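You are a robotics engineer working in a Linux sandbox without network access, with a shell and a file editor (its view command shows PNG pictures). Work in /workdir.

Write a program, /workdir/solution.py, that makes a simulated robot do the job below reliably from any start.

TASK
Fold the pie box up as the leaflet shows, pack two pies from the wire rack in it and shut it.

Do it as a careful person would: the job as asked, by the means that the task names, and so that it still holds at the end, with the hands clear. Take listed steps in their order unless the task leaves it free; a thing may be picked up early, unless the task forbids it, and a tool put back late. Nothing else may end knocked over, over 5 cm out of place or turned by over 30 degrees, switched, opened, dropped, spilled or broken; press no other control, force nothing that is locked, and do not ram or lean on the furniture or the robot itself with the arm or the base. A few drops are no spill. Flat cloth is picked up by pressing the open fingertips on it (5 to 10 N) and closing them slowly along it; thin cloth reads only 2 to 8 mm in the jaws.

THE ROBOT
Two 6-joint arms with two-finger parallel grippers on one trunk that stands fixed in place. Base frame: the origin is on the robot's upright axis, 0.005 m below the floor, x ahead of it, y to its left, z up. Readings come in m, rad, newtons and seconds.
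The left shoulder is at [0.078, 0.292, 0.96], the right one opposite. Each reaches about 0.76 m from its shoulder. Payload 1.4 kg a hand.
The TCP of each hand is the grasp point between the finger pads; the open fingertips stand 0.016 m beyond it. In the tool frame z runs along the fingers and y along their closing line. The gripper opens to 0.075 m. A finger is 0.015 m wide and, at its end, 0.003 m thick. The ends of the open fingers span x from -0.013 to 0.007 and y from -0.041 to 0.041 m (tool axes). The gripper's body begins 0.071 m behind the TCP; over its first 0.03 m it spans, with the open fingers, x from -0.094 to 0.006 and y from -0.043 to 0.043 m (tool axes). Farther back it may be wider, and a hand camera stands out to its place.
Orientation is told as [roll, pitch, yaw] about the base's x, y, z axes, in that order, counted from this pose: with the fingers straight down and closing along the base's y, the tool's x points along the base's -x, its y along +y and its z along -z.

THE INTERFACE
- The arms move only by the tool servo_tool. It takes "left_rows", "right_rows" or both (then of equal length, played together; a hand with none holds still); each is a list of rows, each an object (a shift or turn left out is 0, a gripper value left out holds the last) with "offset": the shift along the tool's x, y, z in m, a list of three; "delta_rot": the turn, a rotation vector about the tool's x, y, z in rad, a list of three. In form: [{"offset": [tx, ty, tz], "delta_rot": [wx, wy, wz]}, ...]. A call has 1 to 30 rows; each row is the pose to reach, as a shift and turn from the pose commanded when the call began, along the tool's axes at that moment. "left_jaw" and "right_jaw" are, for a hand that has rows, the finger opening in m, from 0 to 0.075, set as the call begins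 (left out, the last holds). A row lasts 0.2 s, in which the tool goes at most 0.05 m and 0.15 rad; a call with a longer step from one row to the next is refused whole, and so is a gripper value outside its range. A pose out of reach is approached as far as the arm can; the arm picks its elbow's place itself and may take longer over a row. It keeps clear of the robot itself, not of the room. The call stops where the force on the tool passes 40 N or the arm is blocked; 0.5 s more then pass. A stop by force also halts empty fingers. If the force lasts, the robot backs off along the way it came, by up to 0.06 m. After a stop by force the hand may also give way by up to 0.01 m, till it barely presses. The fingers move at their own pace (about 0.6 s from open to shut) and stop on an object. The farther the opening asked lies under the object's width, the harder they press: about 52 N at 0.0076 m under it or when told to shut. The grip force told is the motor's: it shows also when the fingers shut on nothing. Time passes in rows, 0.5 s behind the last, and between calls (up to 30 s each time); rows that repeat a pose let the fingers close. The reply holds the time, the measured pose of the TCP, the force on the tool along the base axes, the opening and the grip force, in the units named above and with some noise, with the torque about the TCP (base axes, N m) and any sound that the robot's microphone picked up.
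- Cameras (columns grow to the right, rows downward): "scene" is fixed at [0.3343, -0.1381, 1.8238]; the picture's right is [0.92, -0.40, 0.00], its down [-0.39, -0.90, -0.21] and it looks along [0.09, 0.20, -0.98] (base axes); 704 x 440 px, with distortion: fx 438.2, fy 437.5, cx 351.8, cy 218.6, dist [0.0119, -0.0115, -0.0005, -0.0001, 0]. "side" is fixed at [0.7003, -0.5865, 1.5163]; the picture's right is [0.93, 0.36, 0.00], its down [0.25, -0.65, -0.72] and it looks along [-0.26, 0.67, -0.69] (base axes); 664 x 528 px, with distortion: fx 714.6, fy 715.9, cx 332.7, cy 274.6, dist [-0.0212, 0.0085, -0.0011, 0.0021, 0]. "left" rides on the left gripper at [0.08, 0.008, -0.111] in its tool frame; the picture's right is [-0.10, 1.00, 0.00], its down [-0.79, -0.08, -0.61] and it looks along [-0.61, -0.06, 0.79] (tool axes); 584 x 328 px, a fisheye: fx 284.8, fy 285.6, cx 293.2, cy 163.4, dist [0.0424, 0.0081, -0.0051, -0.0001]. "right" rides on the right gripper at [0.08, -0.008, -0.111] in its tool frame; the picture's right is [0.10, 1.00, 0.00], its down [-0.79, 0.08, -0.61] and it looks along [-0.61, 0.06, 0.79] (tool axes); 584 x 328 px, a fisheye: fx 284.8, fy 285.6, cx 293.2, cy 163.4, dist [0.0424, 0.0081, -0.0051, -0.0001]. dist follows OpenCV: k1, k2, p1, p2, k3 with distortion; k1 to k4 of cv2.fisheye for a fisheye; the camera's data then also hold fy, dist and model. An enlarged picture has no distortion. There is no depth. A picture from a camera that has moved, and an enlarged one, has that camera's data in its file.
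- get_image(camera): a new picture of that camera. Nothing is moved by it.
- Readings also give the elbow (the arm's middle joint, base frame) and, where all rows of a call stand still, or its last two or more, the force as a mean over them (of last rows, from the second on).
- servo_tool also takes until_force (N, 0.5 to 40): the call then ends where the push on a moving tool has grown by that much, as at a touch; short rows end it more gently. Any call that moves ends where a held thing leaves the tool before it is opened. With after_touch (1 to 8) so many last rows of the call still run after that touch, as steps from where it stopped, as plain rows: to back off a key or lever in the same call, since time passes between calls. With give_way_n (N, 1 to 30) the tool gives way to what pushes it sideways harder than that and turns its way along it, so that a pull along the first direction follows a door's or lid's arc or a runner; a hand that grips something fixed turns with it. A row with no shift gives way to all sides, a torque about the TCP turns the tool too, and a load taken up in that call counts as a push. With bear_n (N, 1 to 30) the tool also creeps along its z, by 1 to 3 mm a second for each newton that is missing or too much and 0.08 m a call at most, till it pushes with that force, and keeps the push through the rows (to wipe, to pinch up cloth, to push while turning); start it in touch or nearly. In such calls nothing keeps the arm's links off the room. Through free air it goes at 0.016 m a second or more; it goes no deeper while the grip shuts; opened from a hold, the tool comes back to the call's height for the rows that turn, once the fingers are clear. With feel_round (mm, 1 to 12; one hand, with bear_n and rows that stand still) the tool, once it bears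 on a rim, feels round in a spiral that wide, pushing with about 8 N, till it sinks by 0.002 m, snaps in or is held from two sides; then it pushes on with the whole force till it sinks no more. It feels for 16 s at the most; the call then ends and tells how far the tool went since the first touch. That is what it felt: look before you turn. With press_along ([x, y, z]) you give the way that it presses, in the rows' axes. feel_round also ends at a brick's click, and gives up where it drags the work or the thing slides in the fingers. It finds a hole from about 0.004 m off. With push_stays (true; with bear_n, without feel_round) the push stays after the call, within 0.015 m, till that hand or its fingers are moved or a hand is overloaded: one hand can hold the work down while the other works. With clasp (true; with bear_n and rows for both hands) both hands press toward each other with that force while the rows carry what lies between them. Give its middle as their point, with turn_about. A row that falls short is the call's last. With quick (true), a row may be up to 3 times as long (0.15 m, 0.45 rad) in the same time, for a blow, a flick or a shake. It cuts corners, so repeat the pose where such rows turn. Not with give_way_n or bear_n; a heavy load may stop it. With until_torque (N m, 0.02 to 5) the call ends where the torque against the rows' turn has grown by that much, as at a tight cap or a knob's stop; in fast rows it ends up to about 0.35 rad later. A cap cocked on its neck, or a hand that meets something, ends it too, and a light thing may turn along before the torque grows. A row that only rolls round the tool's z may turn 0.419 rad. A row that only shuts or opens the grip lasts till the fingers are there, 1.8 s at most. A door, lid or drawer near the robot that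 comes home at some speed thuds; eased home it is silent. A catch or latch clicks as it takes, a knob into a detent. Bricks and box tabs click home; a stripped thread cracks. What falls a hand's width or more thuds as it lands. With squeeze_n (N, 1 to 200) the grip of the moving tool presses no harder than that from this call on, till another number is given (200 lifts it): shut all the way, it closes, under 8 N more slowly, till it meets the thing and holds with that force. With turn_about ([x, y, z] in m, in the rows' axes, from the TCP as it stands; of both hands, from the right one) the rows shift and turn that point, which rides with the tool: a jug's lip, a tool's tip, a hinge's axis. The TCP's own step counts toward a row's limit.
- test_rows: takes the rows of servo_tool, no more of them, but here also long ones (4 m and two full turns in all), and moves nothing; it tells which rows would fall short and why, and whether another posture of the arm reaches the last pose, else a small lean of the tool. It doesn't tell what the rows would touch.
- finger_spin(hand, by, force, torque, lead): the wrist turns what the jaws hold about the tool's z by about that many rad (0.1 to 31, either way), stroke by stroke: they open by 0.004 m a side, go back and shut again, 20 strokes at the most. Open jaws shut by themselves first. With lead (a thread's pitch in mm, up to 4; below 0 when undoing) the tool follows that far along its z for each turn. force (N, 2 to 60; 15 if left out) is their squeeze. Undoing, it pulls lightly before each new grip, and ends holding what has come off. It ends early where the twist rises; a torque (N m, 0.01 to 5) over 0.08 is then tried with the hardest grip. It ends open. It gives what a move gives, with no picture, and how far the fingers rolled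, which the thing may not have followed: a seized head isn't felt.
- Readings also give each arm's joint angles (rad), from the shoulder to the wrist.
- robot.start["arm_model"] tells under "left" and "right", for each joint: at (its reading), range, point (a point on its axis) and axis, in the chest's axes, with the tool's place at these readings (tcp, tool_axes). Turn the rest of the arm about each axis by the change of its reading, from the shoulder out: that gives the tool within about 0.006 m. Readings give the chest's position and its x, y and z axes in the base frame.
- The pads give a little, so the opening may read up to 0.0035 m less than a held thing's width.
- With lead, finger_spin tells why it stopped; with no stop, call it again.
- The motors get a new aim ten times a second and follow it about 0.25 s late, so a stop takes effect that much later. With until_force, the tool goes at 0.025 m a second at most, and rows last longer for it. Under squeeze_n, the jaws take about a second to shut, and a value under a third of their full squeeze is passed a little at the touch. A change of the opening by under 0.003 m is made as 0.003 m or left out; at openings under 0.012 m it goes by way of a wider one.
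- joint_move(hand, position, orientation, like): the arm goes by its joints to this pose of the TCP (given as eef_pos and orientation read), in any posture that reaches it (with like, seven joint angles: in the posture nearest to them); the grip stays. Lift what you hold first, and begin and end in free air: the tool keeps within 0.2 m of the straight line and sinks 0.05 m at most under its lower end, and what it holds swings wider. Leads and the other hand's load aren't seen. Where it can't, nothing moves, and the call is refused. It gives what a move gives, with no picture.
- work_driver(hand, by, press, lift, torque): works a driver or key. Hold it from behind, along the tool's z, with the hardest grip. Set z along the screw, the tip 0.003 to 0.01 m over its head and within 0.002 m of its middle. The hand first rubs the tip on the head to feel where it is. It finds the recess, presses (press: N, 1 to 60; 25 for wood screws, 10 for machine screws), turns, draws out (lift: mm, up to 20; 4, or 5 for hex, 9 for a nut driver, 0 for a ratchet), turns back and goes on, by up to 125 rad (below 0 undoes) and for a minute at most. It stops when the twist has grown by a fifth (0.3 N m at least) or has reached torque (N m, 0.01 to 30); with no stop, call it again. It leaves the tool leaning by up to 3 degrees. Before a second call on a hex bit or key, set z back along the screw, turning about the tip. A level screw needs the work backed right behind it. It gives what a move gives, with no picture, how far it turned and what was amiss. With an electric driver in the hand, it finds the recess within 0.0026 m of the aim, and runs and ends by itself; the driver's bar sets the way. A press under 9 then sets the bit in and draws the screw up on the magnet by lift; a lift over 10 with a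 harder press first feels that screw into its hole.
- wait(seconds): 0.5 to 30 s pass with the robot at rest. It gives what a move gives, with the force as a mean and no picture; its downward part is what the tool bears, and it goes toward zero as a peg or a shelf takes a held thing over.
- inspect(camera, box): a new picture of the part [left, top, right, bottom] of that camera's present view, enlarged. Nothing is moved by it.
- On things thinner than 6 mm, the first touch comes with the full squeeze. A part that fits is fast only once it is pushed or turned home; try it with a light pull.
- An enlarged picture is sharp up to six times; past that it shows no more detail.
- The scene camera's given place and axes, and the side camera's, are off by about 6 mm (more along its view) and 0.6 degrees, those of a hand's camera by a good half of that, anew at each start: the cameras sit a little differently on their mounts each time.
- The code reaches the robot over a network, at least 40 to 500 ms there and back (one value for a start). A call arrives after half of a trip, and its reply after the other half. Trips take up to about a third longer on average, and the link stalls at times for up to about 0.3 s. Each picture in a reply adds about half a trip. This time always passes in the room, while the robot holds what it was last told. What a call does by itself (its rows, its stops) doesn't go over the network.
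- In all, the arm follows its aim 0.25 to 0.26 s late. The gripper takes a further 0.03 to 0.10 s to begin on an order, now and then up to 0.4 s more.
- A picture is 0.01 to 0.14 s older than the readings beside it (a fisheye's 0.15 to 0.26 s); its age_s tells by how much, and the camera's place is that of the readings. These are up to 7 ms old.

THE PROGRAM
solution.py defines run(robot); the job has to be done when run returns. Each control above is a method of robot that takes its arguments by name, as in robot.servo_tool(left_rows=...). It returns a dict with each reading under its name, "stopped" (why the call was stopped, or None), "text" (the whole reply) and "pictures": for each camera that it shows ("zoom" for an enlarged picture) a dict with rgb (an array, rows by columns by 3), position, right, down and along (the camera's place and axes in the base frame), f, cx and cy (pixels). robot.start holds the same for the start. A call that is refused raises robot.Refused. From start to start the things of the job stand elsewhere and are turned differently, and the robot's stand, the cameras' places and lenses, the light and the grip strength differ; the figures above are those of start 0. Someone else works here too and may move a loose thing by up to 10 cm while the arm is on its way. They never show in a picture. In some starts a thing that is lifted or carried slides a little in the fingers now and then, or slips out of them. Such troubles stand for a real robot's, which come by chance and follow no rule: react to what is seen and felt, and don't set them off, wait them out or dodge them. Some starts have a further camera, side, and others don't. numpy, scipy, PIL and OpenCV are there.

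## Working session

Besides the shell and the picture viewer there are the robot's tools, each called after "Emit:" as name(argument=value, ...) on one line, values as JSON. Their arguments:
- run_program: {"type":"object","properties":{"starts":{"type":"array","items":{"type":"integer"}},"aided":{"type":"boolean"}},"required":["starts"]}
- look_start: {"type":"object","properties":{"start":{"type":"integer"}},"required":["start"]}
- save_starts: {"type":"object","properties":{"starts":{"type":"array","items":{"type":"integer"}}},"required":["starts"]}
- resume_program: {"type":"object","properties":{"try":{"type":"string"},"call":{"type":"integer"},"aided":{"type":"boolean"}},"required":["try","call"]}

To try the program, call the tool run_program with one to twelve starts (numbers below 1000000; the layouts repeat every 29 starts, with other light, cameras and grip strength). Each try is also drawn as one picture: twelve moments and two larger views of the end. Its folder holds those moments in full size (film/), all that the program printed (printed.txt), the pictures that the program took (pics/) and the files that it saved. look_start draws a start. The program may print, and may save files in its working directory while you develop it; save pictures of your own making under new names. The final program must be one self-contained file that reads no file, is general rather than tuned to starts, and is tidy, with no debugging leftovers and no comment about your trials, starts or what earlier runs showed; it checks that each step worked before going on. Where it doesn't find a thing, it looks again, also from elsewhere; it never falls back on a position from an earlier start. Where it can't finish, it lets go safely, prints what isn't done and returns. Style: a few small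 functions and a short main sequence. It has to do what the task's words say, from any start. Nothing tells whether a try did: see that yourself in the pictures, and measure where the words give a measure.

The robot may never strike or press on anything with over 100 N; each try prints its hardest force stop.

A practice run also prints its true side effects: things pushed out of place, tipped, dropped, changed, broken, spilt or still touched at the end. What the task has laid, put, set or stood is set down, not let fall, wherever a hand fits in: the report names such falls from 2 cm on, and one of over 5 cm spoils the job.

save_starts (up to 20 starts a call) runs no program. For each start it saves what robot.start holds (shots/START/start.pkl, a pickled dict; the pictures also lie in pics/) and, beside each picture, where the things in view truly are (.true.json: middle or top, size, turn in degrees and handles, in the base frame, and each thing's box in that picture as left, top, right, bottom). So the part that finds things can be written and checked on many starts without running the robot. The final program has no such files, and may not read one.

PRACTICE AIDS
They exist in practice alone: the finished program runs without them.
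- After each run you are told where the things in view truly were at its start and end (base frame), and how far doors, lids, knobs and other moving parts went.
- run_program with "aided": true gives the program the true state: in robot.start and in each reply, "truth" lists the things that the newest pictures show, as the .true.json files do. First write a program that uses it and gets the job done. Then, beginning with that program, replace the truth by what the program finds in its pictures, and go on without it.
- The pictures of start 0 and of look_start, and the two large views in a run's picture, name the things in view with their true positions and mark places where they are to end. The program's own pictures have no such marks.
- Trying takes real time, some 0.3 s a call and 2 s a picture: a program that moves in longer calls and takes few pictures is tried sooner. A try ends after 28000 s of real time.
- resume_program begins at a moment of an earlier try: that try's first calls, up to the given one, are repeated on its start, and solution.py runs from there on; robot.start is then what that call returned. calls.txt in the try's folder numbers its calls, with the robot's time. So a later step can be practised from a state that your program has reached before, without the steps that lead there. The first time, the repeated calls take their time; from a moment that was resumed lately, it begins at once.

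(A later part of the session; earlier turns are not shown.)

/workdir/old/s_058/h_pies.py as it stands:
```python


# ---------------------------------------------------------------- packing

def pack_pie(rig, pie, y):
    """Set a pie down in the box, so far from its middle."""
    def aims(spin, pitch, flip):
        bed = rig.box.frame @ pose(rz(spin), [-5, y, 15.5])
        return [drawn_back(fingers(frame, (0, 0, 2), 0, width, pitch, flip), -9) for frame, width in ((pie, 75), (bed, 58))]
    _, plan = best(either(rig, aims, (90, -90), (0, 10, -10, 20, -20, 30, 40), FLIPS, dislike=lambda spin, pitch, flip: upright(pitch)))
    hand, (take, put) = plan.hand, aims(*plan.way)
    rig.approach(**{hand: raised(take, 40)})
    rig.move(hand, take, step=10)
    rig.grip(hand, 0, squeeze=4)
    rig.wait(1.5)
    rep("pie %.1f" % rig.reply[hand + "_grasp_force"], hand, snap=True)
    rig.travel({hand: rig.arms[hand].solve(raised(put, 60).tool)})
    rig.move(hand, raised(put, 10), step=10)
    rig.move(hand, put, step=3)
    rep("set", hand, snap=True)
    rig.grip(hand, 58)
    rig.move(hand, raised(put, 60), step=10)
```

```bash
cd /workdir && cat s/g_fold.py s/h_pies.py s/i_main.py
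```

```text
# ---------------------------------------------------------------- folding

FLIPS = (1, -1)
SIDES = ("left side", "right side")
EARS = ("left front ear", "right front ear", "left back ear", "right back ear")
FRONT = ("front wall", "wall top", "inner wall")
LID = ("back wall", "lid", "flap", "left wing", "right wing")
WINGS = LID[3:]


def other(hand):
    return HANDS[hand == "left"]


def upright(pitch, *rest):
    return (pitch / 60) ** 2


def holding_plans(rig, hand, xs):
    """Shut fingers that hold the blank down at a spot."""
    def aims(x, y, spin, roll, pitch):
        spot = place(rig.box.frame, [x, y, 0])
        aim = fingers(pose(rz(heading(spot - rig.arms[hand].foot) + 90 + spin), spot), (0, 0, 0), roll, 0, pitch, 1, -1)
        return [aim, raised(aim, 50)]
    return rig.plans(hand, aims, xs, (-35, 0, 35), (-90, -45, 0, 45, 90), (-35, -18, 0, 18, 35), (0, 15, 30), down=20,
                     dislike=lambda x, y, spin, roll, pitch: (y / 150) ** 2 + (roll ** 2 + pitch ** 2) / 8000
                     + 20 * (place(inv(rig.brink) @ rig.box.frame, [x, y, 0])[0] < 25))


def steadying_plans(rig):
    """Shut fingers that lie on the front wall's top with their slanted edge, leaning away from the lid."""
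    def aims(y, spin, lean):
        point = np.array([-14.0, 0, 3.5])
        aim = Aim(rig.box.frame @ pose(rz(spin) @ DOWN @ ry(lean), [65, y, 53]) @ pose(at=-point), point, 0)
        return [aim, raised(aim, 40)]
    return rig.plans("right", aims, (0, -25, 25), (0, -20, 20, -40, 40), (55, 48), touching=FRONT + EARS, down=20,
                     dislike=lambda y, spin, lean: (y / 80) ** 2 + (spin / 80) ** 2)


def either(rig, aims_of, *choices, **options):
    return sorted((plan for hand in HANDS for plan in rig.plans(hand, aims_of, *choices, **options)), key=lambda plan: plan.cost)


def hold_down(rig, plan, start, along=0, down=20):
    """One hand holds the box down while the other gets ready."""
    rig.approach(**{plan.hand: raised(plan.aims[0], 12), other(plan.hand): start})
    rig.press(plan.hand, plan.aims[0], (along, 0, -down))


def ease_off(rig, plan):
    rig.move(plan.hand, plan.aims[0], plan.aims[0], raised(plan.aims[0], 15))


def lift_edge(rig, hand, aim, edge, roll):
    """One fingertip holds the flat card down; the other is squeezed against the edge and lifts it as the hand rolls."""
    rig.press(hand, aim(0, 0, -2.6, 72), (0, 0, -20), beside=aim(-2, 10, -2.6, 75))
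    rig.grip(hand, 0, squeeze=8)
    rig.move(hand, *[aim(1 + 8 * part, 0, roll * part, 70.5 - 8 * part) for part in np.linspace(0, 1, 9)],
             push=(0, 0, -20), jaw=0, squeeze=16)
    rep("lifted", hand)
    rig.move(hand, *[aim(9, 3, roll - 2, rig.arms[hand].jaw)] * 2)
    rig.move(hand, aim(3, 10, roll - 7, 66), aim(0, 12, 0, 72), jaw=75)


def bend_edge(rig, hand, aim, edge, roll):
    """Span the panel from its crease to its edge and roll the hand."""
    rig.press(hand, aim(0, 0, -2.6, edge + 12), (0, 0, -11), beside=aim(-3, 10, -2.6, edge + 18))
    rig.move(hand, aim(3, 0, roll, rig.grip(hand, 0, squeeze=13)), push=(0, 0, -8), swing=0.08)
    rig.wait(2)
    rep("bent", hand)
    width = rig.arms[hand].jaw
    eased = max(0.62 * roll - 11 - 0.38 * np.degrees(np.arccos(min(width / 51, 1))), 0)
    rig.move(hand, aim(3, 1, eased, width))
    rig.move(hand, *[aim(width / 3 - 20, 8, eased, 60 + width / 4)] * 2, aim(width / 2 - 25, 12, 0, 75), jaw=75)


def overbend(rig, hand, aim, edge, roll):
    """One fingertip holds the card down inside while the other closes and pushes the panel far over."""
    rig.press(hand, aim(-2, 0, -2.6, 72), (0, 0, -16), beside=aim(0, 10, -2.6, 75))
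    for width, inward in zip((64, 58, 52, 46, 40, 35, 30, 26), (0, 0, 0, 0, 0, 3, 6, 8)):
        rig.move(hand, aim(-inward, 0, roll, width), push=(0, 0, -22 - inward / 4), jaw=width, swing=0.07)
        rep("over", hand)
    rig.wait(6)
    rep("bent", hand)
    for width in (38, 50, 62, 75):
        rig.move(hand, aim(0, 0, roll, width), push=(0, 0, -14), jaw=width)
    rig.move(hand, aim(4, 10, 0, 75))


def crease(rig, name):
    """Bend a panel of the lying blank a stage farther toward upright, with one hand."""
    hinge, length, angle = rig.box.hinge(name), rig.box.length(name), rig.box.angles[name]
    edge = length * cos(angle) + CARD * sin(angle)
    if angle < 7:
        stroke, foot, width, rolls, after = lift_edge, edge - 71.3, 75, [22.5], 10
    elif angle < 60:
        stroke, foot, width, rolls, after = bend_edge, -5, edge + 18, [48, 38, 28], min(angle + 28, 70)
    else:
        stroke, foot, width, rolls, after = overbend, max(-length - 10, edge - 69), 75, [33], 87

    def aim(x, z, roll, width, *way):
        return fingers(hinge, (foot + x, 0, z), roll, width, *way or plan.way[1:], -1)

    def aims(roll, *way):
        return [aim(0, 15, -3, width, *way), aim(3, 0, -3, width, *way), aim(0, 0, roll, width - 18, *way)]
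    cost, plan = best([either(rig, aims, rolls, (0, -10, 10, 20, -20), FLIPS, touching=(name,), down=22,
                              dislike=lambda roll, pitch, flip: (rolls[0] - roll) / 12 + abs(pitch) / 20)])
    yield cost
    rig.approach(**{plan.hand: plan.aims[0]})
    stroke(rig, plan.hand, aim, edge, plan.way[0])
    rig.box = rig.box.folded({name: after})


def sprung(angle):
    """The angle that a crease keeps after it was held at this one."""
    return 0.63 * (angle - 14)


def pinch(box, name, grip, askew=0, width=3):
    """Jaws on the two faces of a panel.

    A grip tells how far from the crease and along it the fingers end, from which side they come, and which way round.
    """
    angle, (radius, along, side, flip) = box.angles[name], grip
    return fingers(box.hinge(name), (radius * cos(angle), along, radius * sin(angle)), angle + askew - 90, width, side * flip, flip)


def drag(rig, spots, shift, touching=()):
    """Bear on a lying thing with shut fingers at one of the spots and slide it over the table."""
    def aims(hand, spot, spin, tilt):
        rot = rz(heading(spot + shift / 2 - rig.arms[hand].foot)) @ ry(-tilt) @ rz(90 + spin)
        return [fingers(pose(rot, spot + part * shift), (0, 0, 0), 0, 0, 0, 1) for part in (0, 0.5, 1)]
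    _, plan = best(*([rig.plans(hand, aims, [hand], spots, (0, 45, -45, 90, -90), range(0, 61, 10), touching=touching, down=12,
                                dislike=lambda hand, spot, spin, tilt: upright(tilt) + abs(spin) / 300)] for hand in HANDS))
    hand, (start, _, end) = plan.hand, plan.aims
    rig.approach(**{hand: raised(start, 25)})
    rig.press(hand, start, (0, 0, -10))
    rig.move(hand, start, start, push=(4.5 * unit(shift) - [0, 0, 10]) @ rig.box.frame[:3, :3])
    rig.move(hand, end, end, push=(4.5 * unit(shift) - [0, 0, 10]) @ rig.box.frame[:3, :3], step=8)
    rep("dragged", hand, snap=True)
    rig.move(hand, end, end, end)
    rig.move(hand, raised(end, 25))


def standing_sides(box):
    return [name for name in SIDES if box.angles[name] > 55]


def lead_box(rig, boxes, sides):
    """Take the box by one of these sides, which sets that side upright, and lead it through these states."""
    def aims(name, *grip):
        steps = [pinch(box.folded({name: min(box.angles[name] + 15, 92)}), name, (20, *grip)) for box in boxes]
        return [drawn_back(steps[0], 50)._replace(width=34), *steps, drawn_back(steps[-1], 50)]
    cost, plan = best([either(rig, aims, sides, (0, -20, 20), (0, 15, -15, 30, -30, 40, -40), FLIPS,
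                              touching=SIDES, boxes=boxes[:1] + boxes + boxes[-1:])])
    yield cost
    back, *steps, away = plan.aims
    rig.approach(**{plan.hand: back})
    rig.move(plan.hand, steps[0])
    rig.take(plan.hand)
    rig.move(plan.hand, *[raised(aim, 2) for aim in steps], steps[-1], step=10, swing=0.05)
    rep("led", plan.hand)
    rig.box = boxes[-1]
    rig.grip(plan.hand, 25)
    rig.move(plan.hand, away)


def square_side(rig, name):
    return lead_box(rig, [rig.box], [name])


def shift_box(rig, frame):
    return lead_box(rig, [Box(one, rig.box.angles) for one in through([rig.box.frame, frame], 40, 0.2)], standing_sides(rig.box))


def tip_box(rig, name, end):
    """Tip the box over a wall's crease and back, so that the table folds that wall."""
    hinge, angles = rig.box.hinge(name), np.linspace(0, end, round(end / 14))
    return lead_box(rig, [Box(hinge @ pose(ry(angle)) @ inv(hinge) @ rig.box.frame, {**rig.box.angles, name: max(angle, sprung(end) - 5)})
                          for angle in [*angles, end, end, *angles[::-1]]], SIDES)


def turn_panel(rig, name, ends, grips, touching=()):
    """Take a panel by its faces and turn it about its crease while the other hand holds the box down.

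    Jaws that start askew turn the panel as they shut, which spares the wrist some of the turn.
    """
    box, start = rig.box, rig.box.angles[name]
    spots = [-30, 0, 30] + [-200, -150, -95] * int(box.angles["back wall"] < 6) + [95, 160] * int(box.angles["front wall"] < 6)

    def aims(end, grip, askew, count=5):
        ready = pinch(box, name, grip, askew, 34 + 0.8 * askew)
        return [drawn_back(ready, 45), ready] + [pinch(box.folded({name: angle}), name, grip)
                                                 for angle in np.linspace(start + askew, end, count)]

    def dislike(end, grip, askew):
        return ends.index(end) * 0.7 + grips.index(grip) / len(grips) / 3 + askew / 100
    works = [rig.plans(hand, aims, ends, grips, (0, 25, 45), touching=(name, *touching), dislike=dislike) for hand in HANDS]
    cost, work, hold = best(*((work, holding_plans(rig, other(work[0].hand), spots)) for work in works if work))
    yield cost
    (end, grip, askew), (back, ready, taken, *turned) = work.way, aims(*work.way, 10)
    hold_down(rig, hold, back, down=16)
    rig.move(work.hand, ready)
    rep("ready", work.hand, snap=True)
    rig.move(work.hand, taken, step=8, jaw=20 + askew / 4)
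    rig.take(work.hand)
    rig.move(work.hand, *turned, swing=0.13)
    rig.wait(3)
    rep("turned", work.hand, snap=True)
    rig.box = box.folded({name: sprung(end)})
    eased = [pinch(box.folded({name: angle}), name, grip) for angle in np.linspace(end, max(sprung(end), start + askew), 9)]
    rig.move(work.hand, *eased, swing=0.14)
    rig.grip(work.hand, 18)
    rig.move(work.hand, drawn_back(eased[-1], 45))
    ease_off(rig, hold)


def fold_in(rig, name):
    """Fold an ear or a wing so far over that it stays square; where the wrist can't turn that far, part of the way.

    Fingers whose wide side faces the crease have to lean away from it, and on a wing they would meet the flap.
    """
    up = int(np.sign(rig.box.hinge(name)[2, 1]))
    radius, along, last, touching = (46, 3, 160, ()) if name in EARS else (34, 8, 156, LID[1:3])
    sides = [(side, up) for side in (90, 80, 100, 70, 110, 60)] + [(side, -up) for side in (75, 65, 85, 55) if name in EARS]
    return turn_panel(rig, name, [last] + [end for end in (135, 105) if sprung(end) > rig.box.angles[name] + 15],
                      [(radius, along * up, side * up, flip) for side, flip in sides], touching)


def fold_flap(rig):
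    """The flap is left springy, so that it clamps the shut lid."""
    return turn_panel(rig, "flap", [104], list(product([20], [0], (0, 20, -20, 40, -40, 60, -60), FLIPS)))


# The upper fingertip (x, z), the hand's roll and its opening, from the front wall's crease.
CURL = [(120, 22, -35, 0), (90, 22, -40, 0), (76, 52, -45, 15), (57, 73, -45, 30), (34, 86, -45, 44), (12, 90, -45, 44),
        (-3, 90, -43, 44), (-13, 83, -40, 44), (-17, 72, -35, 44), (-17, 62, -30, 44), (-17, 55, -25, 50), (-18, 50, -22, 54),
        (-20, 48, -20, 56), (-25, 49, -18, 59), (-32, 50, -15, 62), (-39, 47, -10, 70), (-41, 40, -6, 74), (-39, 33, -3, 70), (-36, 27, 0, 65), (-33, 21, 0, 59),
        (-29, 16, 0, 51), (-26, 12, 0, 45)]


def clinch(rig, hand):
    """Pinch the double wall hard, which takes its tabs to the slots, then lightly, which lets them sink in."""
    width = rig.grip(hand, 0)
    rep("pinch", hand)
    rig.grip(hand, 0, squeeze=7)
    rig.wait(2)
    rep("eased %.0f" % rig.reply[hand + "_grasp_force"], hand)
    rig.grip(hand, min(width + 22, 75))


def roll_front(rig):
    """One finger holds the front wall up, the other rolls the inner wall over the ears."""
    def aims(*way, path=CURL):
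        return [fingers(rig.box.hinge("front wall"), (x, 0, z), roll, width, *way, -1) for x, z, roll, width in path]
    works = rig.plans("right", lambda *way: aims(*way)[::3], (-10, 0, 10, 20, 30), FLIPS, touching=FRONT + EARS[:2], dislike=upright)
    cost, work, hold = best([works, works and holding_plans(rig, "left", (-45, -32, -20))])
    yield cost
    steps = aims(*work.way)
    hold_down(rig, hold, drawn_back(steps[0], 25), down=22)
    rig.force(right=steps, most=22)
    rig.move("right", *aims(*work.way, path=[(-8, 10, 0, 10)]), jaw=30)
    clinch(rig, "right")
    rig.box = rig.box.folded(dict.fromkeys(FRONT, 90))
    ease_off(rig, hold)


def press_tabs(rig):
    """Pinch the double wall, then press on its top over each tab."""
    def aims(spin, lean, flip):
        wall = rig.box.hinge("front wall") @ pose(at=[-3.2, 0, 0])
        return [fingers(wall, (0, 0, z), 0, 36, lean, flip) for z in (10, 67)] + [
            fingers(wall @ pose(rz(spin), [0, y, 52]), (0, 0, 0), 0, 0, 0, flip) for y in (-40, 40)]
    cost, plan = best([either(rig, aims, (90, -90, 50, -50), (0, -15, 15), FLIPS, touching=FRONT + EARS, down=22,
                              dislike=lambda spin, lean, flip: upright(lean) - abs(spin) / 90 + 1)])
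    yield cost
    low, above, *tops = plan.aims
    rig.approach(**{plan.hand: low})
    clinch(rig, plan.hand)
    rig.move(plan.hand, above)
    rig.move(plan.hand, raised(tops[0], 15), jaw=0)
    for aim in tops:
        rig.press(plan.hand, aim, (0, 0, -12))
        rig.move(plan.hand, aim, aim, push=(0, 0, -24))
        rep("tab", plan.hand)
        rig.move(plan.hand, aim, aim, raised(aim, 15))


def behind(box, wall, name, radius, gap=CARD + 1):
    """A spot on the outer face of a panel, so far from its crease, as seen from the crease of a wall."""
    return place(inv(box.hinge(wall)) @ box.hinge(name) @ pose(ry(-box.angles[name])), [radius, 0, -gap])


def astride(frame, upper, lower, *way):
    """A hand with its two fingertips at two spots, or with the upper one there where it would lie too flat."""
    span = (lower - upper)[::2]
    return fingers(frame, upper, max(heading(span), -62), min(norm(span), 74, upper[2] - 8), *way, -1)


def shut_lid(rig):
    """The left hand brings back wall and lid over and holds them; the right tucks the flap in behind the front wall."""
    box, sag = rig.box, rig.box.angles["lid"]
    swing = [(wall, sag, 62 * (sag < 25)) for wall in np.linspace(box.angles["back wall"] - 6, 91, 6)]
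    swing += [(91, sag, radius) for radius in (20, 40) if sag >= 25] + [(91, lid, 62) for lid in np.arange(56, sag + 6, -8)[::-1]]
    tuck = [(63, flap) for flap in np.linspace(box.angles["flap"], 104, 7)] + [(lid, 104) for lid in (63, 63, 66, 69, 72, 74)]
    leave = [(76, 2), (78, 4), (80, 7), (81, 10), (82, 14), (83, 20), (84, 30)]

    def pushers(steps, *way):
        bent = [(box.folded({"back wall": wall, "lid": lid}), radius) for wall, lid, radius in steps]
        return [astride(box.hinge("back wall"), behind(one, "back wall", "lid", radius), behind(one, "back wall", "back wall", 38, 0), *way)
                for one, radius in bent]

    def tuckers(*way):
        spots = [behind(box.folded({"back wall": 90, "lid": lid, "flap": flap}), "front wall", "flap", 32) for lid, flap in tuck]
        spots += [spots[-1] + [away, 0, 2 + away / 2] for _, away in leave]
        return [fingers(box.hinge("front wall"), spot, max(-25 - 4 * i, -50), 0, *way) for i, spot in enumerate(spots)]
    cost, left, right = best([
        rig.plans("left", lambda *way: [drawn_back(*pushers(swing[:1], *way), 70), *pushers(swing[::3] + [(91, 90, 62)], *way)],
                  (0, 15, -15, 30, -30), FLIPS, touching=LID + EARS, dislike=upright),
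        rig.plans("right", lambda *way: tuckers(*way)[::6], (0, 15, -15, 30, -30), FLIPS, touching=FRONT + EARS, dislike=upright)])
    more, _, hold = best([[left], steadying_plans(rig)])
    yield max(cost, more)

    def holding(lids):
        return pushers([(91, lid, 62) for lid in lids], *left.way)
    steps, tucks = pushers(swing, *left.way), tuckers(*right.way)
    hold_down(rig, hold, drawn_back(steps[0], 70), along=-5, down=18)
    rig.force(left=steps)
    ease_off(rig, hold)
    rig.move("right", drawn_back(raised(hold.aims[0], 15), 70))
    rep("released", "left", snap=True)
    rig.force(left=holding([60, 63, 63]))
    rig.travel({"right": rig.arms["right"].solve(drawn_back(tucks[0], 30).tool)})
    rig.force(left=holding([lid for lid, _ in tuck + leave]), right=tucks, most=27)
    rep("tucked", "left", snap=True)
    *steps, shut = holding([87, 89])
    rig.force(left=[*steps, shut], most=27)
    rig.wait(5)
    rep("pressed", "left", snap=True)
    rig.move("left", shut, shut, raised(shut, 30), step=5)
    rig.box = box.folded(dict.fromkeys(LID, 90))
    rep("up", "left", snap=True)


# ---------------------------------------------------------------- packing

PITCHES = (0, 10, -10, 20, -20, 30, 40)


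def pie_grip(frame, width, pitch, flip):
    return drawn_back(fingers(frame, (0, 0, 8), 0, width, pitch, flip), -9)


def picking_cost(rig, pie):
    plans = either(rig, lambda *way: [pie_grip(pie, 75, *way), raised(pie_grip(pie, 75, *way), 55)], PITCHES, FLIPS,
                   touching=("rack", 0, 1), dislike=upright)
    return plans[0].cost if plans else np.inf


def pull_rack(rig):
    """Draw the rack toward the arms until they reach its pies."""
    pies = [pie for pie in rig.pies if norm((pie - rig.rack)[:3, 3]) < 70]
    shifts = grid(range(-280, 1, 20), range(-160, 261, 20), [0])
    paths = pose(at=np.multiply.outer(np.linspace(0, 1, 6), shifts)) @ rig.rack
    outline = rim(oblong(*RACK), 15)[:, 0]
    gaps = room(rig, paths, outline, outline, rig.box.solids() + rig.obstacles(["rack", 0, 1]))
    shifts = shifts[gaps.min(0) >= min(gaps[0, 0], 20)]
    costs = [max(picking_cost(rig, pose(at=shift) @ pie) for pie in pies) + norm(shift) / 300 for shift in shifts]
    yield min(costs)
    shift = shifts[np.argmin(costs)]
    slide_rack(rig, shift)
    rig.pies = [pose(at=shift) @ pie if any(pie is one for one in pies) else pie for pie in rig.pies]


def slide_rack(rig, shift):
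    spots = [(x, y, 2.5) for x in (-83, 0, 83) for y in (-45, 0, 45)]
    drag(rig, place(rig.rack, spots), shift, ("rack",))
    rig.rack = pose(at=shift) @ rig.rack


def return_rack(rig, home):
    yield 0
    slide_rack(rig, (home - rig.rack)[:3, 3])


def pack_pie(rig, index):
    """Set a pie down in the box, along one of its sides."""
    def bed(spin):
        return rig.box.frame @ pose(rz(spin), [-5, 33 - 66 * index, 9.5])

    def aims(spin, *way):
        take, put = pie_grip(rig.pies[index], 75, *way), pie_grip(bed(spin), 58, *way)
        over = [raised(aim, put.tool[2, 3] + 62 - aim.tool[2, 3]) for aim in (take, put)]
        return [take, *(put._replace(tool=tool) for tool in between(over[0].tool, over[1].tool, 6)), put]
    cost, plan = best([either(rig, aims, (90, -90), PITCHES, FLIPS, touching=("rack", index), dislike=lambda spin, *way: upright(*way))])
    yield cost
    hand, (take, *over, put) = plan.hand, plan.aims
    rig.approach(**{hand: over[0]._replace(width=75)})
    rig.move(hand, take, step=10)
    rig.grip(hand, 0, squeeze=4)
    rig.wait(1.5)
    rep("pie %.1f" % rig.reply[hand + "_grasp_force"], hand, snap=True)
    rig.move(hand, *over, over[-1])
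    rig.move(hand, raised(put, 10), step=10)
    rig.move(hand, put, step=3)
    rep("set", hand, snap=True)
    rig.grip(hand, 58)
    rig.move(hand, over[-1], step=10)
    rig.pies[index] = bed(plan.way[0])


# ---------------------------------------------------------------- the job

HANDY = np.array([385, 150, -85])      # x, y and heading at which both arms reach all of the box


def room(rig, frames, outline, feet, solids):
    """For each frame, how far a thing's outline there stays from other things, and its feet from the table's edge."""
    return np.minimum(clearance(place(frames, outline), 0, solids), place(inv(rig.brink) @ frames, feet)[..., 0].min(-1))


def spot_of(box):
    return np.r_[box.frame[:2, 3], (heading(box.frame[:, 0]) + 180) % 360 - 180]


def frame_at(rig, spots):
    return pose(rz(spots[..., 2]), spots * [1, 1, 0] + [0, 0, rig.box.frame[2, 3]])


def free_spots(rig):
    """Places (x, y, heading) to which the box can be slid, the handiest first."""
    here = spot_of(rig.box)
    spots = grid(range(310, 511, 25), range(-90, 311, 40), range(-121, -24, 12) if standing_sides(rig.box) else here[2:])
    paths = frame_at(rig, np.linspace(here, spots, 12))
    outline, solids = Box(pose(), rig.box.angles).edges()[::8, 0], [COLUMN, *rig.obstacles()]
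    gaps = room(rig, paths, outline, grid([-69, 69], [-82, 82], [0]), solids)
    lying = grid([-180 * (rig.box.angles["back wall"] < 15), 150 * (rig.box.angles["front wall"] < 15)], [0], [0])
    spots = spots[(gaps.min(0) >= min(gaps[0, 0], 5) - 3) & (np.minimum(gaps[-1], room(rig, paths[-1], outline, lying, solids)) > 12)]
    return spots[np.argsort(norm((spots - HANDY) / [35, 70, 16], axis=1) + norm((spots - here) / [100, 150, 40], axis=1))]


def easy_spot(rig, step, args):
    """Where the arms can do a step with ease; the box stays where it is unless that is much worse."""
    def cost(frame):
        trial = copy(rig)
        trial.box = Box(frame, rig.box.angles)
        with suppress(Trouble):
            return next(step(trial, *args))
        return np.inf
    least, goal, enough = cost(rig.box.frame) - 1.5, spot_of(rig.box), 1.5
    for spot in free_spots(rig) if least > enough else []:
        there = cost(frame_at(rig, spot))
        if there < least:
            least, goal = there, spot
        enough += 0.04 * (there < np.inf)
        if least < enough:
            break
    rep("way %.1f %s" % (least, goal if goal.dtype == int else None), plain=True)
    return goal


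def slide_box(rig, goal):
    """Bring the box to a spot, in legs that an arm can do in one grip."""
    for _ in range(8):
        here = spot_of(rig.box)
        way = (goal - here) * [1, 1, bool(standing_sides(rig.box))]
        if norm(way * [1, 1, 3]) < 15:
            return
        if standing_sides(rig.box):
            list(shift_box(rig, frame_at(rig, here + way / np.ceil(abs(way[2]) / 60 + 0.01))))
        else:
            drag(rig, place(rig.box.frame, grid([-90, -40, 0, 40], [-45, 0, 45], [0])), way)
            rig.box = Box(pose(at=way) @ rig.box.frame, rig.box.angles)
        look(rig)


def attempt(rig, what, done, step, *args, tries=4):
    """Repeat a step, looking again each time, until it is done."""
    for _ in range(tries):
        if done():
            return
        try:
            rep("== " + what, plain=True)
            slide_box(rig, easy_spot(rig, step, args))
            for _ in step(rig, *args):
                rep("go", plain=True)
        except Trouble as trouble:
            rep("TROUBLE %s" % trouble, *HANDS, trouble=True)
            rig.let_go()
        look(rig)
        if "pie" in what or "rack" in what:
            rig.approach()
            look_at_rack(rig)
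    if not done():
        raise Trouble(what)


def job(rig):
    def past(name, angle):
        return lambda: rig.box.angles[name] > angle
    for name in sorted(SIDES, key=lambda side: rig.box.hinge(side)[0, 3]):
        attempt(rig, name, past(name, 77), crease, name, tries=8)
        with suppress(Trouble):
            attempt(rig, name, past(name, 85), crease, name, tries=2)
    for name in EARS:
        attempt(rig, name, past(name, 85), fold_in, name)
    attempt(rig, "front wall", past("front wall", 16), tip_box, "front wall", 55)
    for name in SIDES:
        with suppress(Trouble):
            attempt(rig, name, past(name, 86), square_side, name, tries=1)
    attempt(rig, "inner wall", past("front wall", 78), roll_front)
    attempt(rig, "tabs", lambda: rig.clicks > 1, press_tabs, tries=2)
    attempt(rig, "back wall", past("back wall", 28), tip_box, "back wall", 84)
    for name in WINGS:
        attempt(rig, name, past(name, 85), fold_in, name)
    attempt(rig, "flap", past("flap", 42), fold_flap)
    home = rig.home = getattr(rig, "home", rig.rack)
    attempt(rig, "rack", lambda: all(rig.box.holds(pie) or picking_cost(rig, pie) < 2.5 for pie in rig.pies), pull_rack)
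    for index in (0, 1):
        attempt(rig, "pies", lambda: rig.box.holds(rig.pies[index]), pack_pie, index)
    rig.pies = []
    attempt(rig, "rack back", lambda: norm((rig.rack - home)[:3, 3]) < 25, return_rack, home)
    attempt(rig, "lid", past("lid", 84), shut_lid)
```

```bash
cd /workdir && sed -n 28,100p s/d_box.py; cat dev.py; cat lg.sh
```

```text
def rim(outline, spacing=7):
    """Points along an outline, and its direction at each, counterclockwise."""
    corners = np.c_[outline, np.zeros(len(outline))][::int(np.sign(cv2.contourArea(np.float32(outline), True)))]
    return np.array([(a + (b - a) * part, unit(b - a)) for a, b in zip(corners, np.roll(corners, -1, 0))
                     for part in np.linspace(0, 1, 2 * round(norm(b - a) / spacing) + 1)[1::2]])


def cut_edges(panels):
    """For each panel the rim of both faces where no other panel joins it."""
    def free(point, along):
        beside = (point + 1.5 * np.cross(along, [0, 0, 1]))[:2]
        return all(cv2.pointPolygonTest(np.float32(panel.outline), beside, False) < 0 for panel in panels.values())
    edges = {name: np.array([(point + [0, 0, face * CARD], along * face, [0, 0, face]) for point, along in rim(panel.outline)
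                             if free(point, along) for face in (1, -1)]) for name, panel in panels.items()}
    return {name: edge for name, edge in edges.items() if len(edge)}


PANELS = blank()
EDGES = cut_edges(PANELS)


def solid(frame, corners):
    """The upright block round points of a frame: the way into its own frame, and its half sizes."""
    low, high = np.min(corners, 0), np.max(corners, 0)
    return inv(frame @ pose(at=(low + high) / 2)), (high - low) / 2


def clearance(centres, radii, solids):
    """Least gap between a set of balls and the blocks."""
    gaps = []
    for inward, half in solids:
        beyond = np.abs(place(inward, centres)) - half
        gaps.append((norm(np.maximum(beyond, 0), axis=-1) + np.minimum(beyond.max(-1), 0) - radii).min(-1))
    return np.min(gaps, 0)


class Box:
    """Where the box lies and how far each of its creases is folded."""

    def __init__(self, frame, angles={}):
        self.frame = frame
        self.angles = {**dict.fromkeys(PANELS, 0.0), **angles}

    def folded(self, angles, part=1):
        """The same box with some creases taken that part of the way to new angles."""
        return Box(self.frame, {name: now + part * (angles.get(name, now) - now) for name, now in self.angles.items()})

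    def hinge(self, name):
        """A frame on the panel's crease: x along the unfolded panel, z toward the side it folds to."""
        panel = PANELS[name]
        return self.panel(panel.parent) @ pose(rz(panel.outward), [*panel.hinge, 0])

    def panel(self, name):
        """Takes the panel's points from the flat blank to where they are."""
        if name == "base":
            return self.frame
        panel = PANELS[name]
        return self.hinge(name) @ pose(ry(-self.angles[name])) @ inv(pose(rz(panel.outward), [*panel.hinge, 0]))

    def length(self, name):
        panel = PANELS[name]
        return (np.subtract(panel.outline, panel.hinge) @ [cos(panel.outward), sin(panel.outward)]).max()

    def holds(self, thing):
        return (np.abs(place(inv(self.frame), thing[:3, 3])) < 60).all()

    def corners(self, name, z=CARD):
        return place(self.panel(name), [(x, y, z) for x, y in PANELS[name].outline])

    def solids(self, but=()):
        return [solid(self.panel(name), [(x, y, z) for x, y in panel.outline for z in (-CARD, CARD)])
                for name, panel in PANELS.items() if name not in but]
import pickle,time,re,traceback,base64,zlib
np.set_printoptions(precision=1,suppress=True,linewidth=200)
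_LOG=[];_print=print
def print(*a):
    _LOG.append(' '.join(map(str,a)));open('log.txt','w').write('\n'.join(_LOG)+'\n')
SH={'left side':'LS','right side':'RS','left front ear':'LF','right front ear':'RF','left back ear':'LB','right back ear':'RB','front wall':'FW','wall top':'WT','inner wall':'IW','back wall':'BW','lid':'LID','flap':'FL','left wing':'LW','right wing':'RW'}
TN={'flap':' lid flap','left wing':' left lid wing','right wing':' right lid wing','base':''}
CEN={'base':(0,0),'back wall':(-94.7,0),'front wall':(94.8,0),'lid':(-184.2,0),'left side':(0,-107.2),'right side':(0,107.2)}
class D: ang={};told={};B=None;G=None;ims=[];rig=None;pies=[];tilt=0;calls=0;shots=[];ck={};plan='';T={};troubles=0;rack=None;snaps=[]
def upd(r):
    T={t['name']:t for t in r.get('truth',[])};nm=lambda k:'pie box'+TN.get(k,' '+k)
    D.pies=[t for t in r.get('truth',[]) if t['name']=='pie'] or D.pies;D.rack=T.get('wire rack',D.rack)
    D.ang.update({k:T[nm(k)]['now'] for k in SH if nm(k) in T})
    D.T={**D.T,**T} if 'time' not in r else T;T=D.T
    if 'pie box' in T:
        b=T['pie box'];D.tilt=b['tilt'];m=Box(pose(),D.ang);n=[k for k in CEN if nm(k) in T]
        a=np.array([complex(*place(m.panel(k),[*CEN[k],0])[:2]) for k in n]);c=np.array([complex(*T[nm(k)]['centre'][:2]) for k in n])*1000
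        y0=heading(D.B[:3,0]) if D.B is not None else 0;q=np.exp(1j*np.radians((b['yaw']-y0)%180-90+y0))
        q=np.sum((c-c.mean())*np.conj(a-a.mean()))+q*2000*(D.B is not None);q/=abs(q)+1e-9;o=c.mean()-q*a.mean()
        D.B=pose(rz(np.degrees(np.angle(q))),[o.real,o.imag,(b['centre'][2]+sum(b['foot_top_z']))/3*1000])
class Proxy:
    def __init__(s,robot,start): s.r=robot;s.start=start;s.Refused=robot.Refused
    def __getattr__(s,n):
        def f(**k):
            r=getattr(s.r,n)(**k);D.calls+=1;upd(r)
            ex=[l for l in r['text'].split('\n') if re.search('click|sound|heard|thud|stopped|reach',l)]
            if ex: print('NOTE c%d'%D.calls,[e[:170] for e in ex])
            return r
        return f
def note(*a): pass
SNAP=[0,0,{}];f0=lambda v:' '.join('%d'%round(x) for x in v)
def rep(label='',*hs,plain=False,**k):
    o=label;rig=D.rig
    if o.startswith('plan'): D.plan=re.sub(r'np\.\w+|[\'()]','',o);return
    if o=='go': o=D.plan
    if not plain:
        o+=' c%d'%D.calls
        if D.G is not None:
            d=inv(rig.box.frame)@D.G@D.B;ch={k:v for k,v in D.ang.items() if abs(v-D.told.get(k,0))>1.9};D.told.update(ch)
            o+=' [%s] %.0f/%.0f |'%(f0(d[:3,3]),heading(d[:3,0]),D.tilt)+' '.join('%s%.0f'%(SH[k],v) for k,v in ch.items())
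        for h in hs: a=rig.arms[h];R=rig.box.frame[:3,:3].T;o+=' |e[%s] w%.0f P[%s]'%(f0(R@(place(a.now(),[0,0,16])-place(a.true(a.goal),[0,0,16]))),a.jaw,f0(R@a.push(a.load+a.goal-a.joints,[0,0,14])))
    print(o)
    if k.get('trouble'):
        snap(label[:30]);D.troubles+=1
        if D.troubles>3: raise RuntimeError('enough')
    if k.get('snap') and SNAP[0]:
        SNAP[1]+=1
        if SNAP[1]%SNAP[0]==0: snap(label,**SNAP[2])
def snap(label='',cam='side',p=(-20,0,40),half=150):
    rig=D.rig;im=rig.view(cam,None if cam in HANDS else place(rig.box.frame,p)+grid([-half,half],[0],[0]).tolist()+0 if 0 else place(rig.box.frame,p)+half*np.r_[np.eye(3),-np.eye(3)]).picture['rgb']
    im=cv2.resize(im[...,::-1],None,fx=400/im.shape[1],fy=400/im.shape[1],interpolation=cv2.INTER_AREA);im=cv2.copyMakeBorder(im,0,400,0,0,0)[:316].copy()
    cv2.putText(im,label+' c%d'%D.calls,(3,13),0,0.4,(0,255,255),1);D.ims.append(im)
    L=D.ims+[0*im]*(-len(D.ims)%4 if len(D.ims)>4 else 0);cv2.imwrite('snaps.jpg',np.vstack([np.hstack(L[i:i+4]) for i in range(0,len(L),4)]))
def pack(v): return {**v.picture,'rgb':cv2.imencode('.jpg',v.picture['rgb'],[1,97,7,0x111111])[1]},v.camera
def checkpoint(rig):
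    st={k:v for k,v in rig.robot.start.items() if k not in('pictures','truth')}
    st['pictures']={c:{**p,'rgb':p['rgb'].shape} for c,p in rig.robot.start['pictures'].items()}
    D.ck[round(rig.reply['time'],1)]=pickle.dumps(dict(start=st,arms={h:vars(a) for h,a in rig.arms.items()},box=vars(rig.box),D={k:getattr(D,k) for k in('ang','B','G','calls')},
        rig={k:v for k,v in vars(rig).items() if k not in('robot','arms','box','reply')}))
def true_look(rig):
    V=box_views(rig);T=D.G@D.B;T[2,3]=rig.box.frame[2,3]
    D.shots.append(dict(views=[pack(v) for v in V],balls=[a.balls(a.joints,a.jaw) for a in rig.arms.values()],guess=vars(rig.box).copy(),true=(T,dict(D.ang)),tilt=D.tilt,call=D.calls))
    rig.wait(.5);rep('look t%d'%rig.reply['time']);rig.box=Box(T,D.ang);checkpoint(rig)
def setup(robot):
    t=robot.start.get('time',0)
    if t==0:
        upd(robot.start);rig=D.rig=Rig(Proxy(robot,robot.start));survey(rig)
        if D.B is not None: D.G=rig.box.frame@inv(D.B)
        look(rig);return rig
    CK=pickle.loads(zlib.decompress(base64.b64decode(STATES)));q=np.array(robot.start['left_joint angles'])[JOINTS]
    c=min((pickle.loads(c) for tt,c in CK if abs(tt-t)<3),key=lambda c:norm(c['arms']['left']['joints']-q))
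    for p in c['start']['pictures'].values(): p['rgb']=np.zeros(p['rgb'],np.uint8)
    rig=D.rig=Rig(Proxy(robot,c['start']));vars(rig).update(c['rig']);vars(rig.box).update(c['box'])
    for h,a in rig.arms.items(): vars(a).update(c['arms'][h])
    for k,v in c['D'].items(): setattr(D,k,v)
    rig.read(robot.start);rep('resume');return rig
def run(robot):
    try: main(robot)
    except Exception as e: print('EXC',repr(e),[(f.name,f.lineno) for f in traceback.extract_tb(e.__traceback__)])
    pickle.dump(D.ck,open('ck.pkl','wb'));pickle.dump(D.shots,open('shots.pkl','wb'))
    with suppress(Exception): print('END',[(f0(place(inv(D.B),np.array(p['centre'])*1000)),p['tilt']) for p in D.pies],' '.join('%s%.0f'%(SH[k],v) for k,v in D.ang.items()));D.rig.approach();snap('end',half=130)
# usage: lg.sh RUN START [from-regex]
f=runs/$1_start$2/log.txt
awk -v p="${3:-.}" '$0~p{f=1} f' $f | grep -v '^force\|^over\|^way.*None' | sed 's/ \[0 0 0\] -\?0\/0 |/ |/; s/-0\//0\//; s/| |/|/; s/the commanded pose is now the measured.*//; s/\.0,/,/g' | cut -c1-${W:-150} | awk '/^==/{printf "\n%s ",$0;next}{printf "%s; ",$0}'; echo
```

```bash
cd /workdir && grep EXC runs/062_start*/log.txt | cut -c1-420; for s in 5 53; do echo "--- $s"; sh lg.sh 062 $s | tail -7; done
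```

```text
runs/062_start27/log.txt:EXC Trouble('tabs') [('run', 1488), ('main', 1494), ('job', 1399), ('attempt', 1382)]
runs/062_start32/log.txt:EXC IndexError('list index out of range') [('run', 1488), ('main', 1494), ('job', 1393), ('attempt', 1371), ('slide_box', 1361), ('true_look', 1471), ('box_views', 881), ('lookout', 875)]
runs/062_start44/log.txt:EXC IndexError('list index out of range') [('run', 1488), ('main', 1494), ('job', 1391), ('attempt', 1377), ('true_look', 1471), ('box_views', 881), ('lookout', 875)]
runs/062_start5/log.txt:EXC Trouble('a move fell short') [('run', 1488), ('main', 1494), ('job', 1398), ('attempt', 1377), ('true_look', 1471), ('box_views', 881), ('approach', 619), ('travel', 614), ('play', 527)]
runs/062_start53/log.txt:EXC Trouble('tabs') [('run', 1488), ('main', 1494), ('job', 1399), ('attempt', 1382)]
--- 5
== right front ear way 2.0 [360 150 -85]; led c427 [-26 -35 0] -23/0 |RS92 |e[2 4 1] w2 P[0 0 -1]; look t809 c437 [-2 6 0] 1/0 |RS89; plan 2.02 [r, 1.94, 105, 46, 3, 65, -1, 25, l, 0.05, -200, 0, 0, 0, 0]; ready c443 |e[1 -2 1] w54 P[0 0 0]; turned c447 [0 1 0] 0/0 |RF104 |e[0 -3 -1] w2 P[0 0 0]; look t849 c459 |RF57; 
== right front ear plan 1.52 [l, 0.7, 160, 46, 3, 85, -1, 25, r, 0.36, 160, 0, -45, 35, 15]; ready c466 |e[1 1 1] w54 P[0 0 0]; turned c470 [1 0 6] 0/3 |RF160 |e[1 0 0] w2 P[0 0 0]; look t895 c482 |RS86 RF92; 
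== left back ear plan 0.73 [l, 0.48, 160, 46, 3, 90, 1, 0, r, 0.08, 160, 0, -45, 18, 0]; ready c489 |e[0 0 0] w34 P[0 0 -1]; turned c493 [0 0 1] 0/0 |LB160 |e[1 1 1] w2 P[0 0 -1]; look t943 c505 [1 0 0] 0/0 |LB92; 
== right back ear plan 0.77 [l, 0.46, 160, 46, -3, -85, 1, 0, r, 0.08, 160, 0, -90, 18, 0]; ready c511 |e[0 2 1] w34 P[0 0 0]; turned c515 [0 0 1] 0/0 |RB160 |e[0 -1 1] w2 P[0 0 -1]; look t987 c527 |RB92; 
== front wall plan 0.01 [l, 0.01, left side, 20, -30, -1]; led c533 [2 1 1] 0/1 |LS91 FW20 |e[0 0 1] w2 P[1 0 -1]; look t1020 c543 [2 0 0] 0/0 |LS88; 
== inner wall plan 2.14 [r, 0.27, 30, -1, l, 0.28, -32, 0, 0, -18, 15]; NOTE c583 ['right hand out of reach, approached as far as the arm can: row 1 (row 1: the arm would meet the other arm; short by 0.009 m and 0.035 rad); TROUBLE a move fell short c583 [-1 0 0] 0/0 |FW30 WT79 |e[1 0 0] w0 P[0 0 0] |e[-1 -1 0] w46 P[0 0 0]; look t1078 c594 [89 -120 96] 14/26 |FW27 WT-19 BW5 IW-2; 
== inner wall way 1.7 [410 150 -85]; TROUBLE the jaws did not get hold of the card c598 [370 -77 15] -52/28 |FW61 WT17 BW2 IW5 |e[-35 -22 -23] w0 P[7 -1 12] |e[-26 33 -154] w2 P[34 -16 10; NOTE c601 ['heard: thud']; NOTE c603 ["right hand out of reach, approached as far as the arm can: row 19 (row 19: the arm would meet the robot's body; short by 0.004 m and 0.017; EXC Trouble('a move fell short') [('run', 1488), ('main', 1494), ('job', 1398), ('attempt', 1377), ('true_look', 1471), ('box_views', 881), ('approach; END [('-137 -355 695', 1), ('-54 -324 694', 1)] LS88 RS89 LF89 LB91 RB91 FW61 WT17 BW2 LID-0 FL1 LW-2 RW1 RF89 IW5; 
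--- 53
== left back ear plan 0.53 [l, 0.27, 160, 46, 3, 90, 1, 0, r, 0.08, 160, 0, -45, 18, 0]; ready c521 |e[-1 2 1] w34 P[0 0 0]; turned c525 [0 0 1] 0/0 |LB159 |e[-1 1 2] w2 P[0 0 -1]; look t976 c537 |LB91; 
== right back ear plan 0.77 [l, 0.45, 160, 46, -3, -85, 1, 0, r, 0.23, 160, 0, -45, 35, 0]; ready c543 |e[-2 2 2] w34 P[0 0 0]; turned c547 [0 0 1] 0/0 |RB160 |e[-1 -1 0] w2 P[0 0 0]; look t1019 c559 [0 -1 0] 0/0 |RB92; 
== front wall plan 0.01 [l, 0.01, left side, 20, -30, -1]; led c565 [5 1 1] 0/0 |LS92 FW22 |e[1 1 0] w2 P[0 0 0]; look t1050 c575 [5 1 0] 0/0 |; 
== right side plan 0.00 [l, 0, right side, 20, 0, 1]; led c580 [0 3 0] 0/0 |RS92 |e[-1 3 1] w2 P[0 0 0]; look t1072 c590 [0 2 0] 0/0 |RS90; 
== inner wall plan 1.96 [r, 0.17, 20, -1, l, 1.58, -45, 0, 45, -35, 0]; pinch c637 [4 0 1] 0/1 |WT68 IW112 |e[3 -1 -4] w8 P[0 -1 1]; eased 9 c639 [4 0 1] 0/1 |e[2 -1 -4] w9 P[0 0 1]; NOTE c640 ['stopped in row 1 (left hand): the force on the tool passed its limit at 40 N (the readings are from after the stop); ; TROUBLE stopped in row 1 (left hand): the force on the tool passed its limit at 40 N (the readings are from after the stop); ; look t1143 c653 [193 -90 277] -4/44 |LS90 BW-11 WT74 IW106; 
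== tabs plan 0.22 [r, 0.22, 90, 0, -1]; NOTE c655 ['heard: thud, thud']; pinch c656 [-9 -45 -641] -21/154 |e[1 0 1] w0 P[0 0 0]; eased 36 c658 [-9 -45 -641] -21/154 |e[-1 0 1] w0 P[0 0 0]; tab c665 [-9 -45 -641] -21/154 |e[18 -28 -36] w0 P[0 0 0]; tab c670 [-9 -45 -641] -21/154 |e[19 -38 -48] w0 P[-1 -1 0]; look t1179 c679 [-9 -45 -641] -21/154 |; 
== tabs way 0.0 [385 150 -85]; TROUBLE the jaws did not get hold of the card c683 [0 0 -641] 0/154 |e[0 0 1] w0 P[0 0 0] |e[-1 1 -1] w0 P[0 0 1]; look t1202 c694 [0 0 -641] 0/154 |; EXC Trouble('tabs') [('run', 1488), ('main', 1494), ('job', 1399), ('attempt', 1382)]; END [('-113 310 666', 0), ('-150 390 666', 0)] LS90 RS88 LF90 RF90 LB91 RB91 FW90 BW-11 LID-0 FL-1 LW0 RW0 WT74 IW106; 
```

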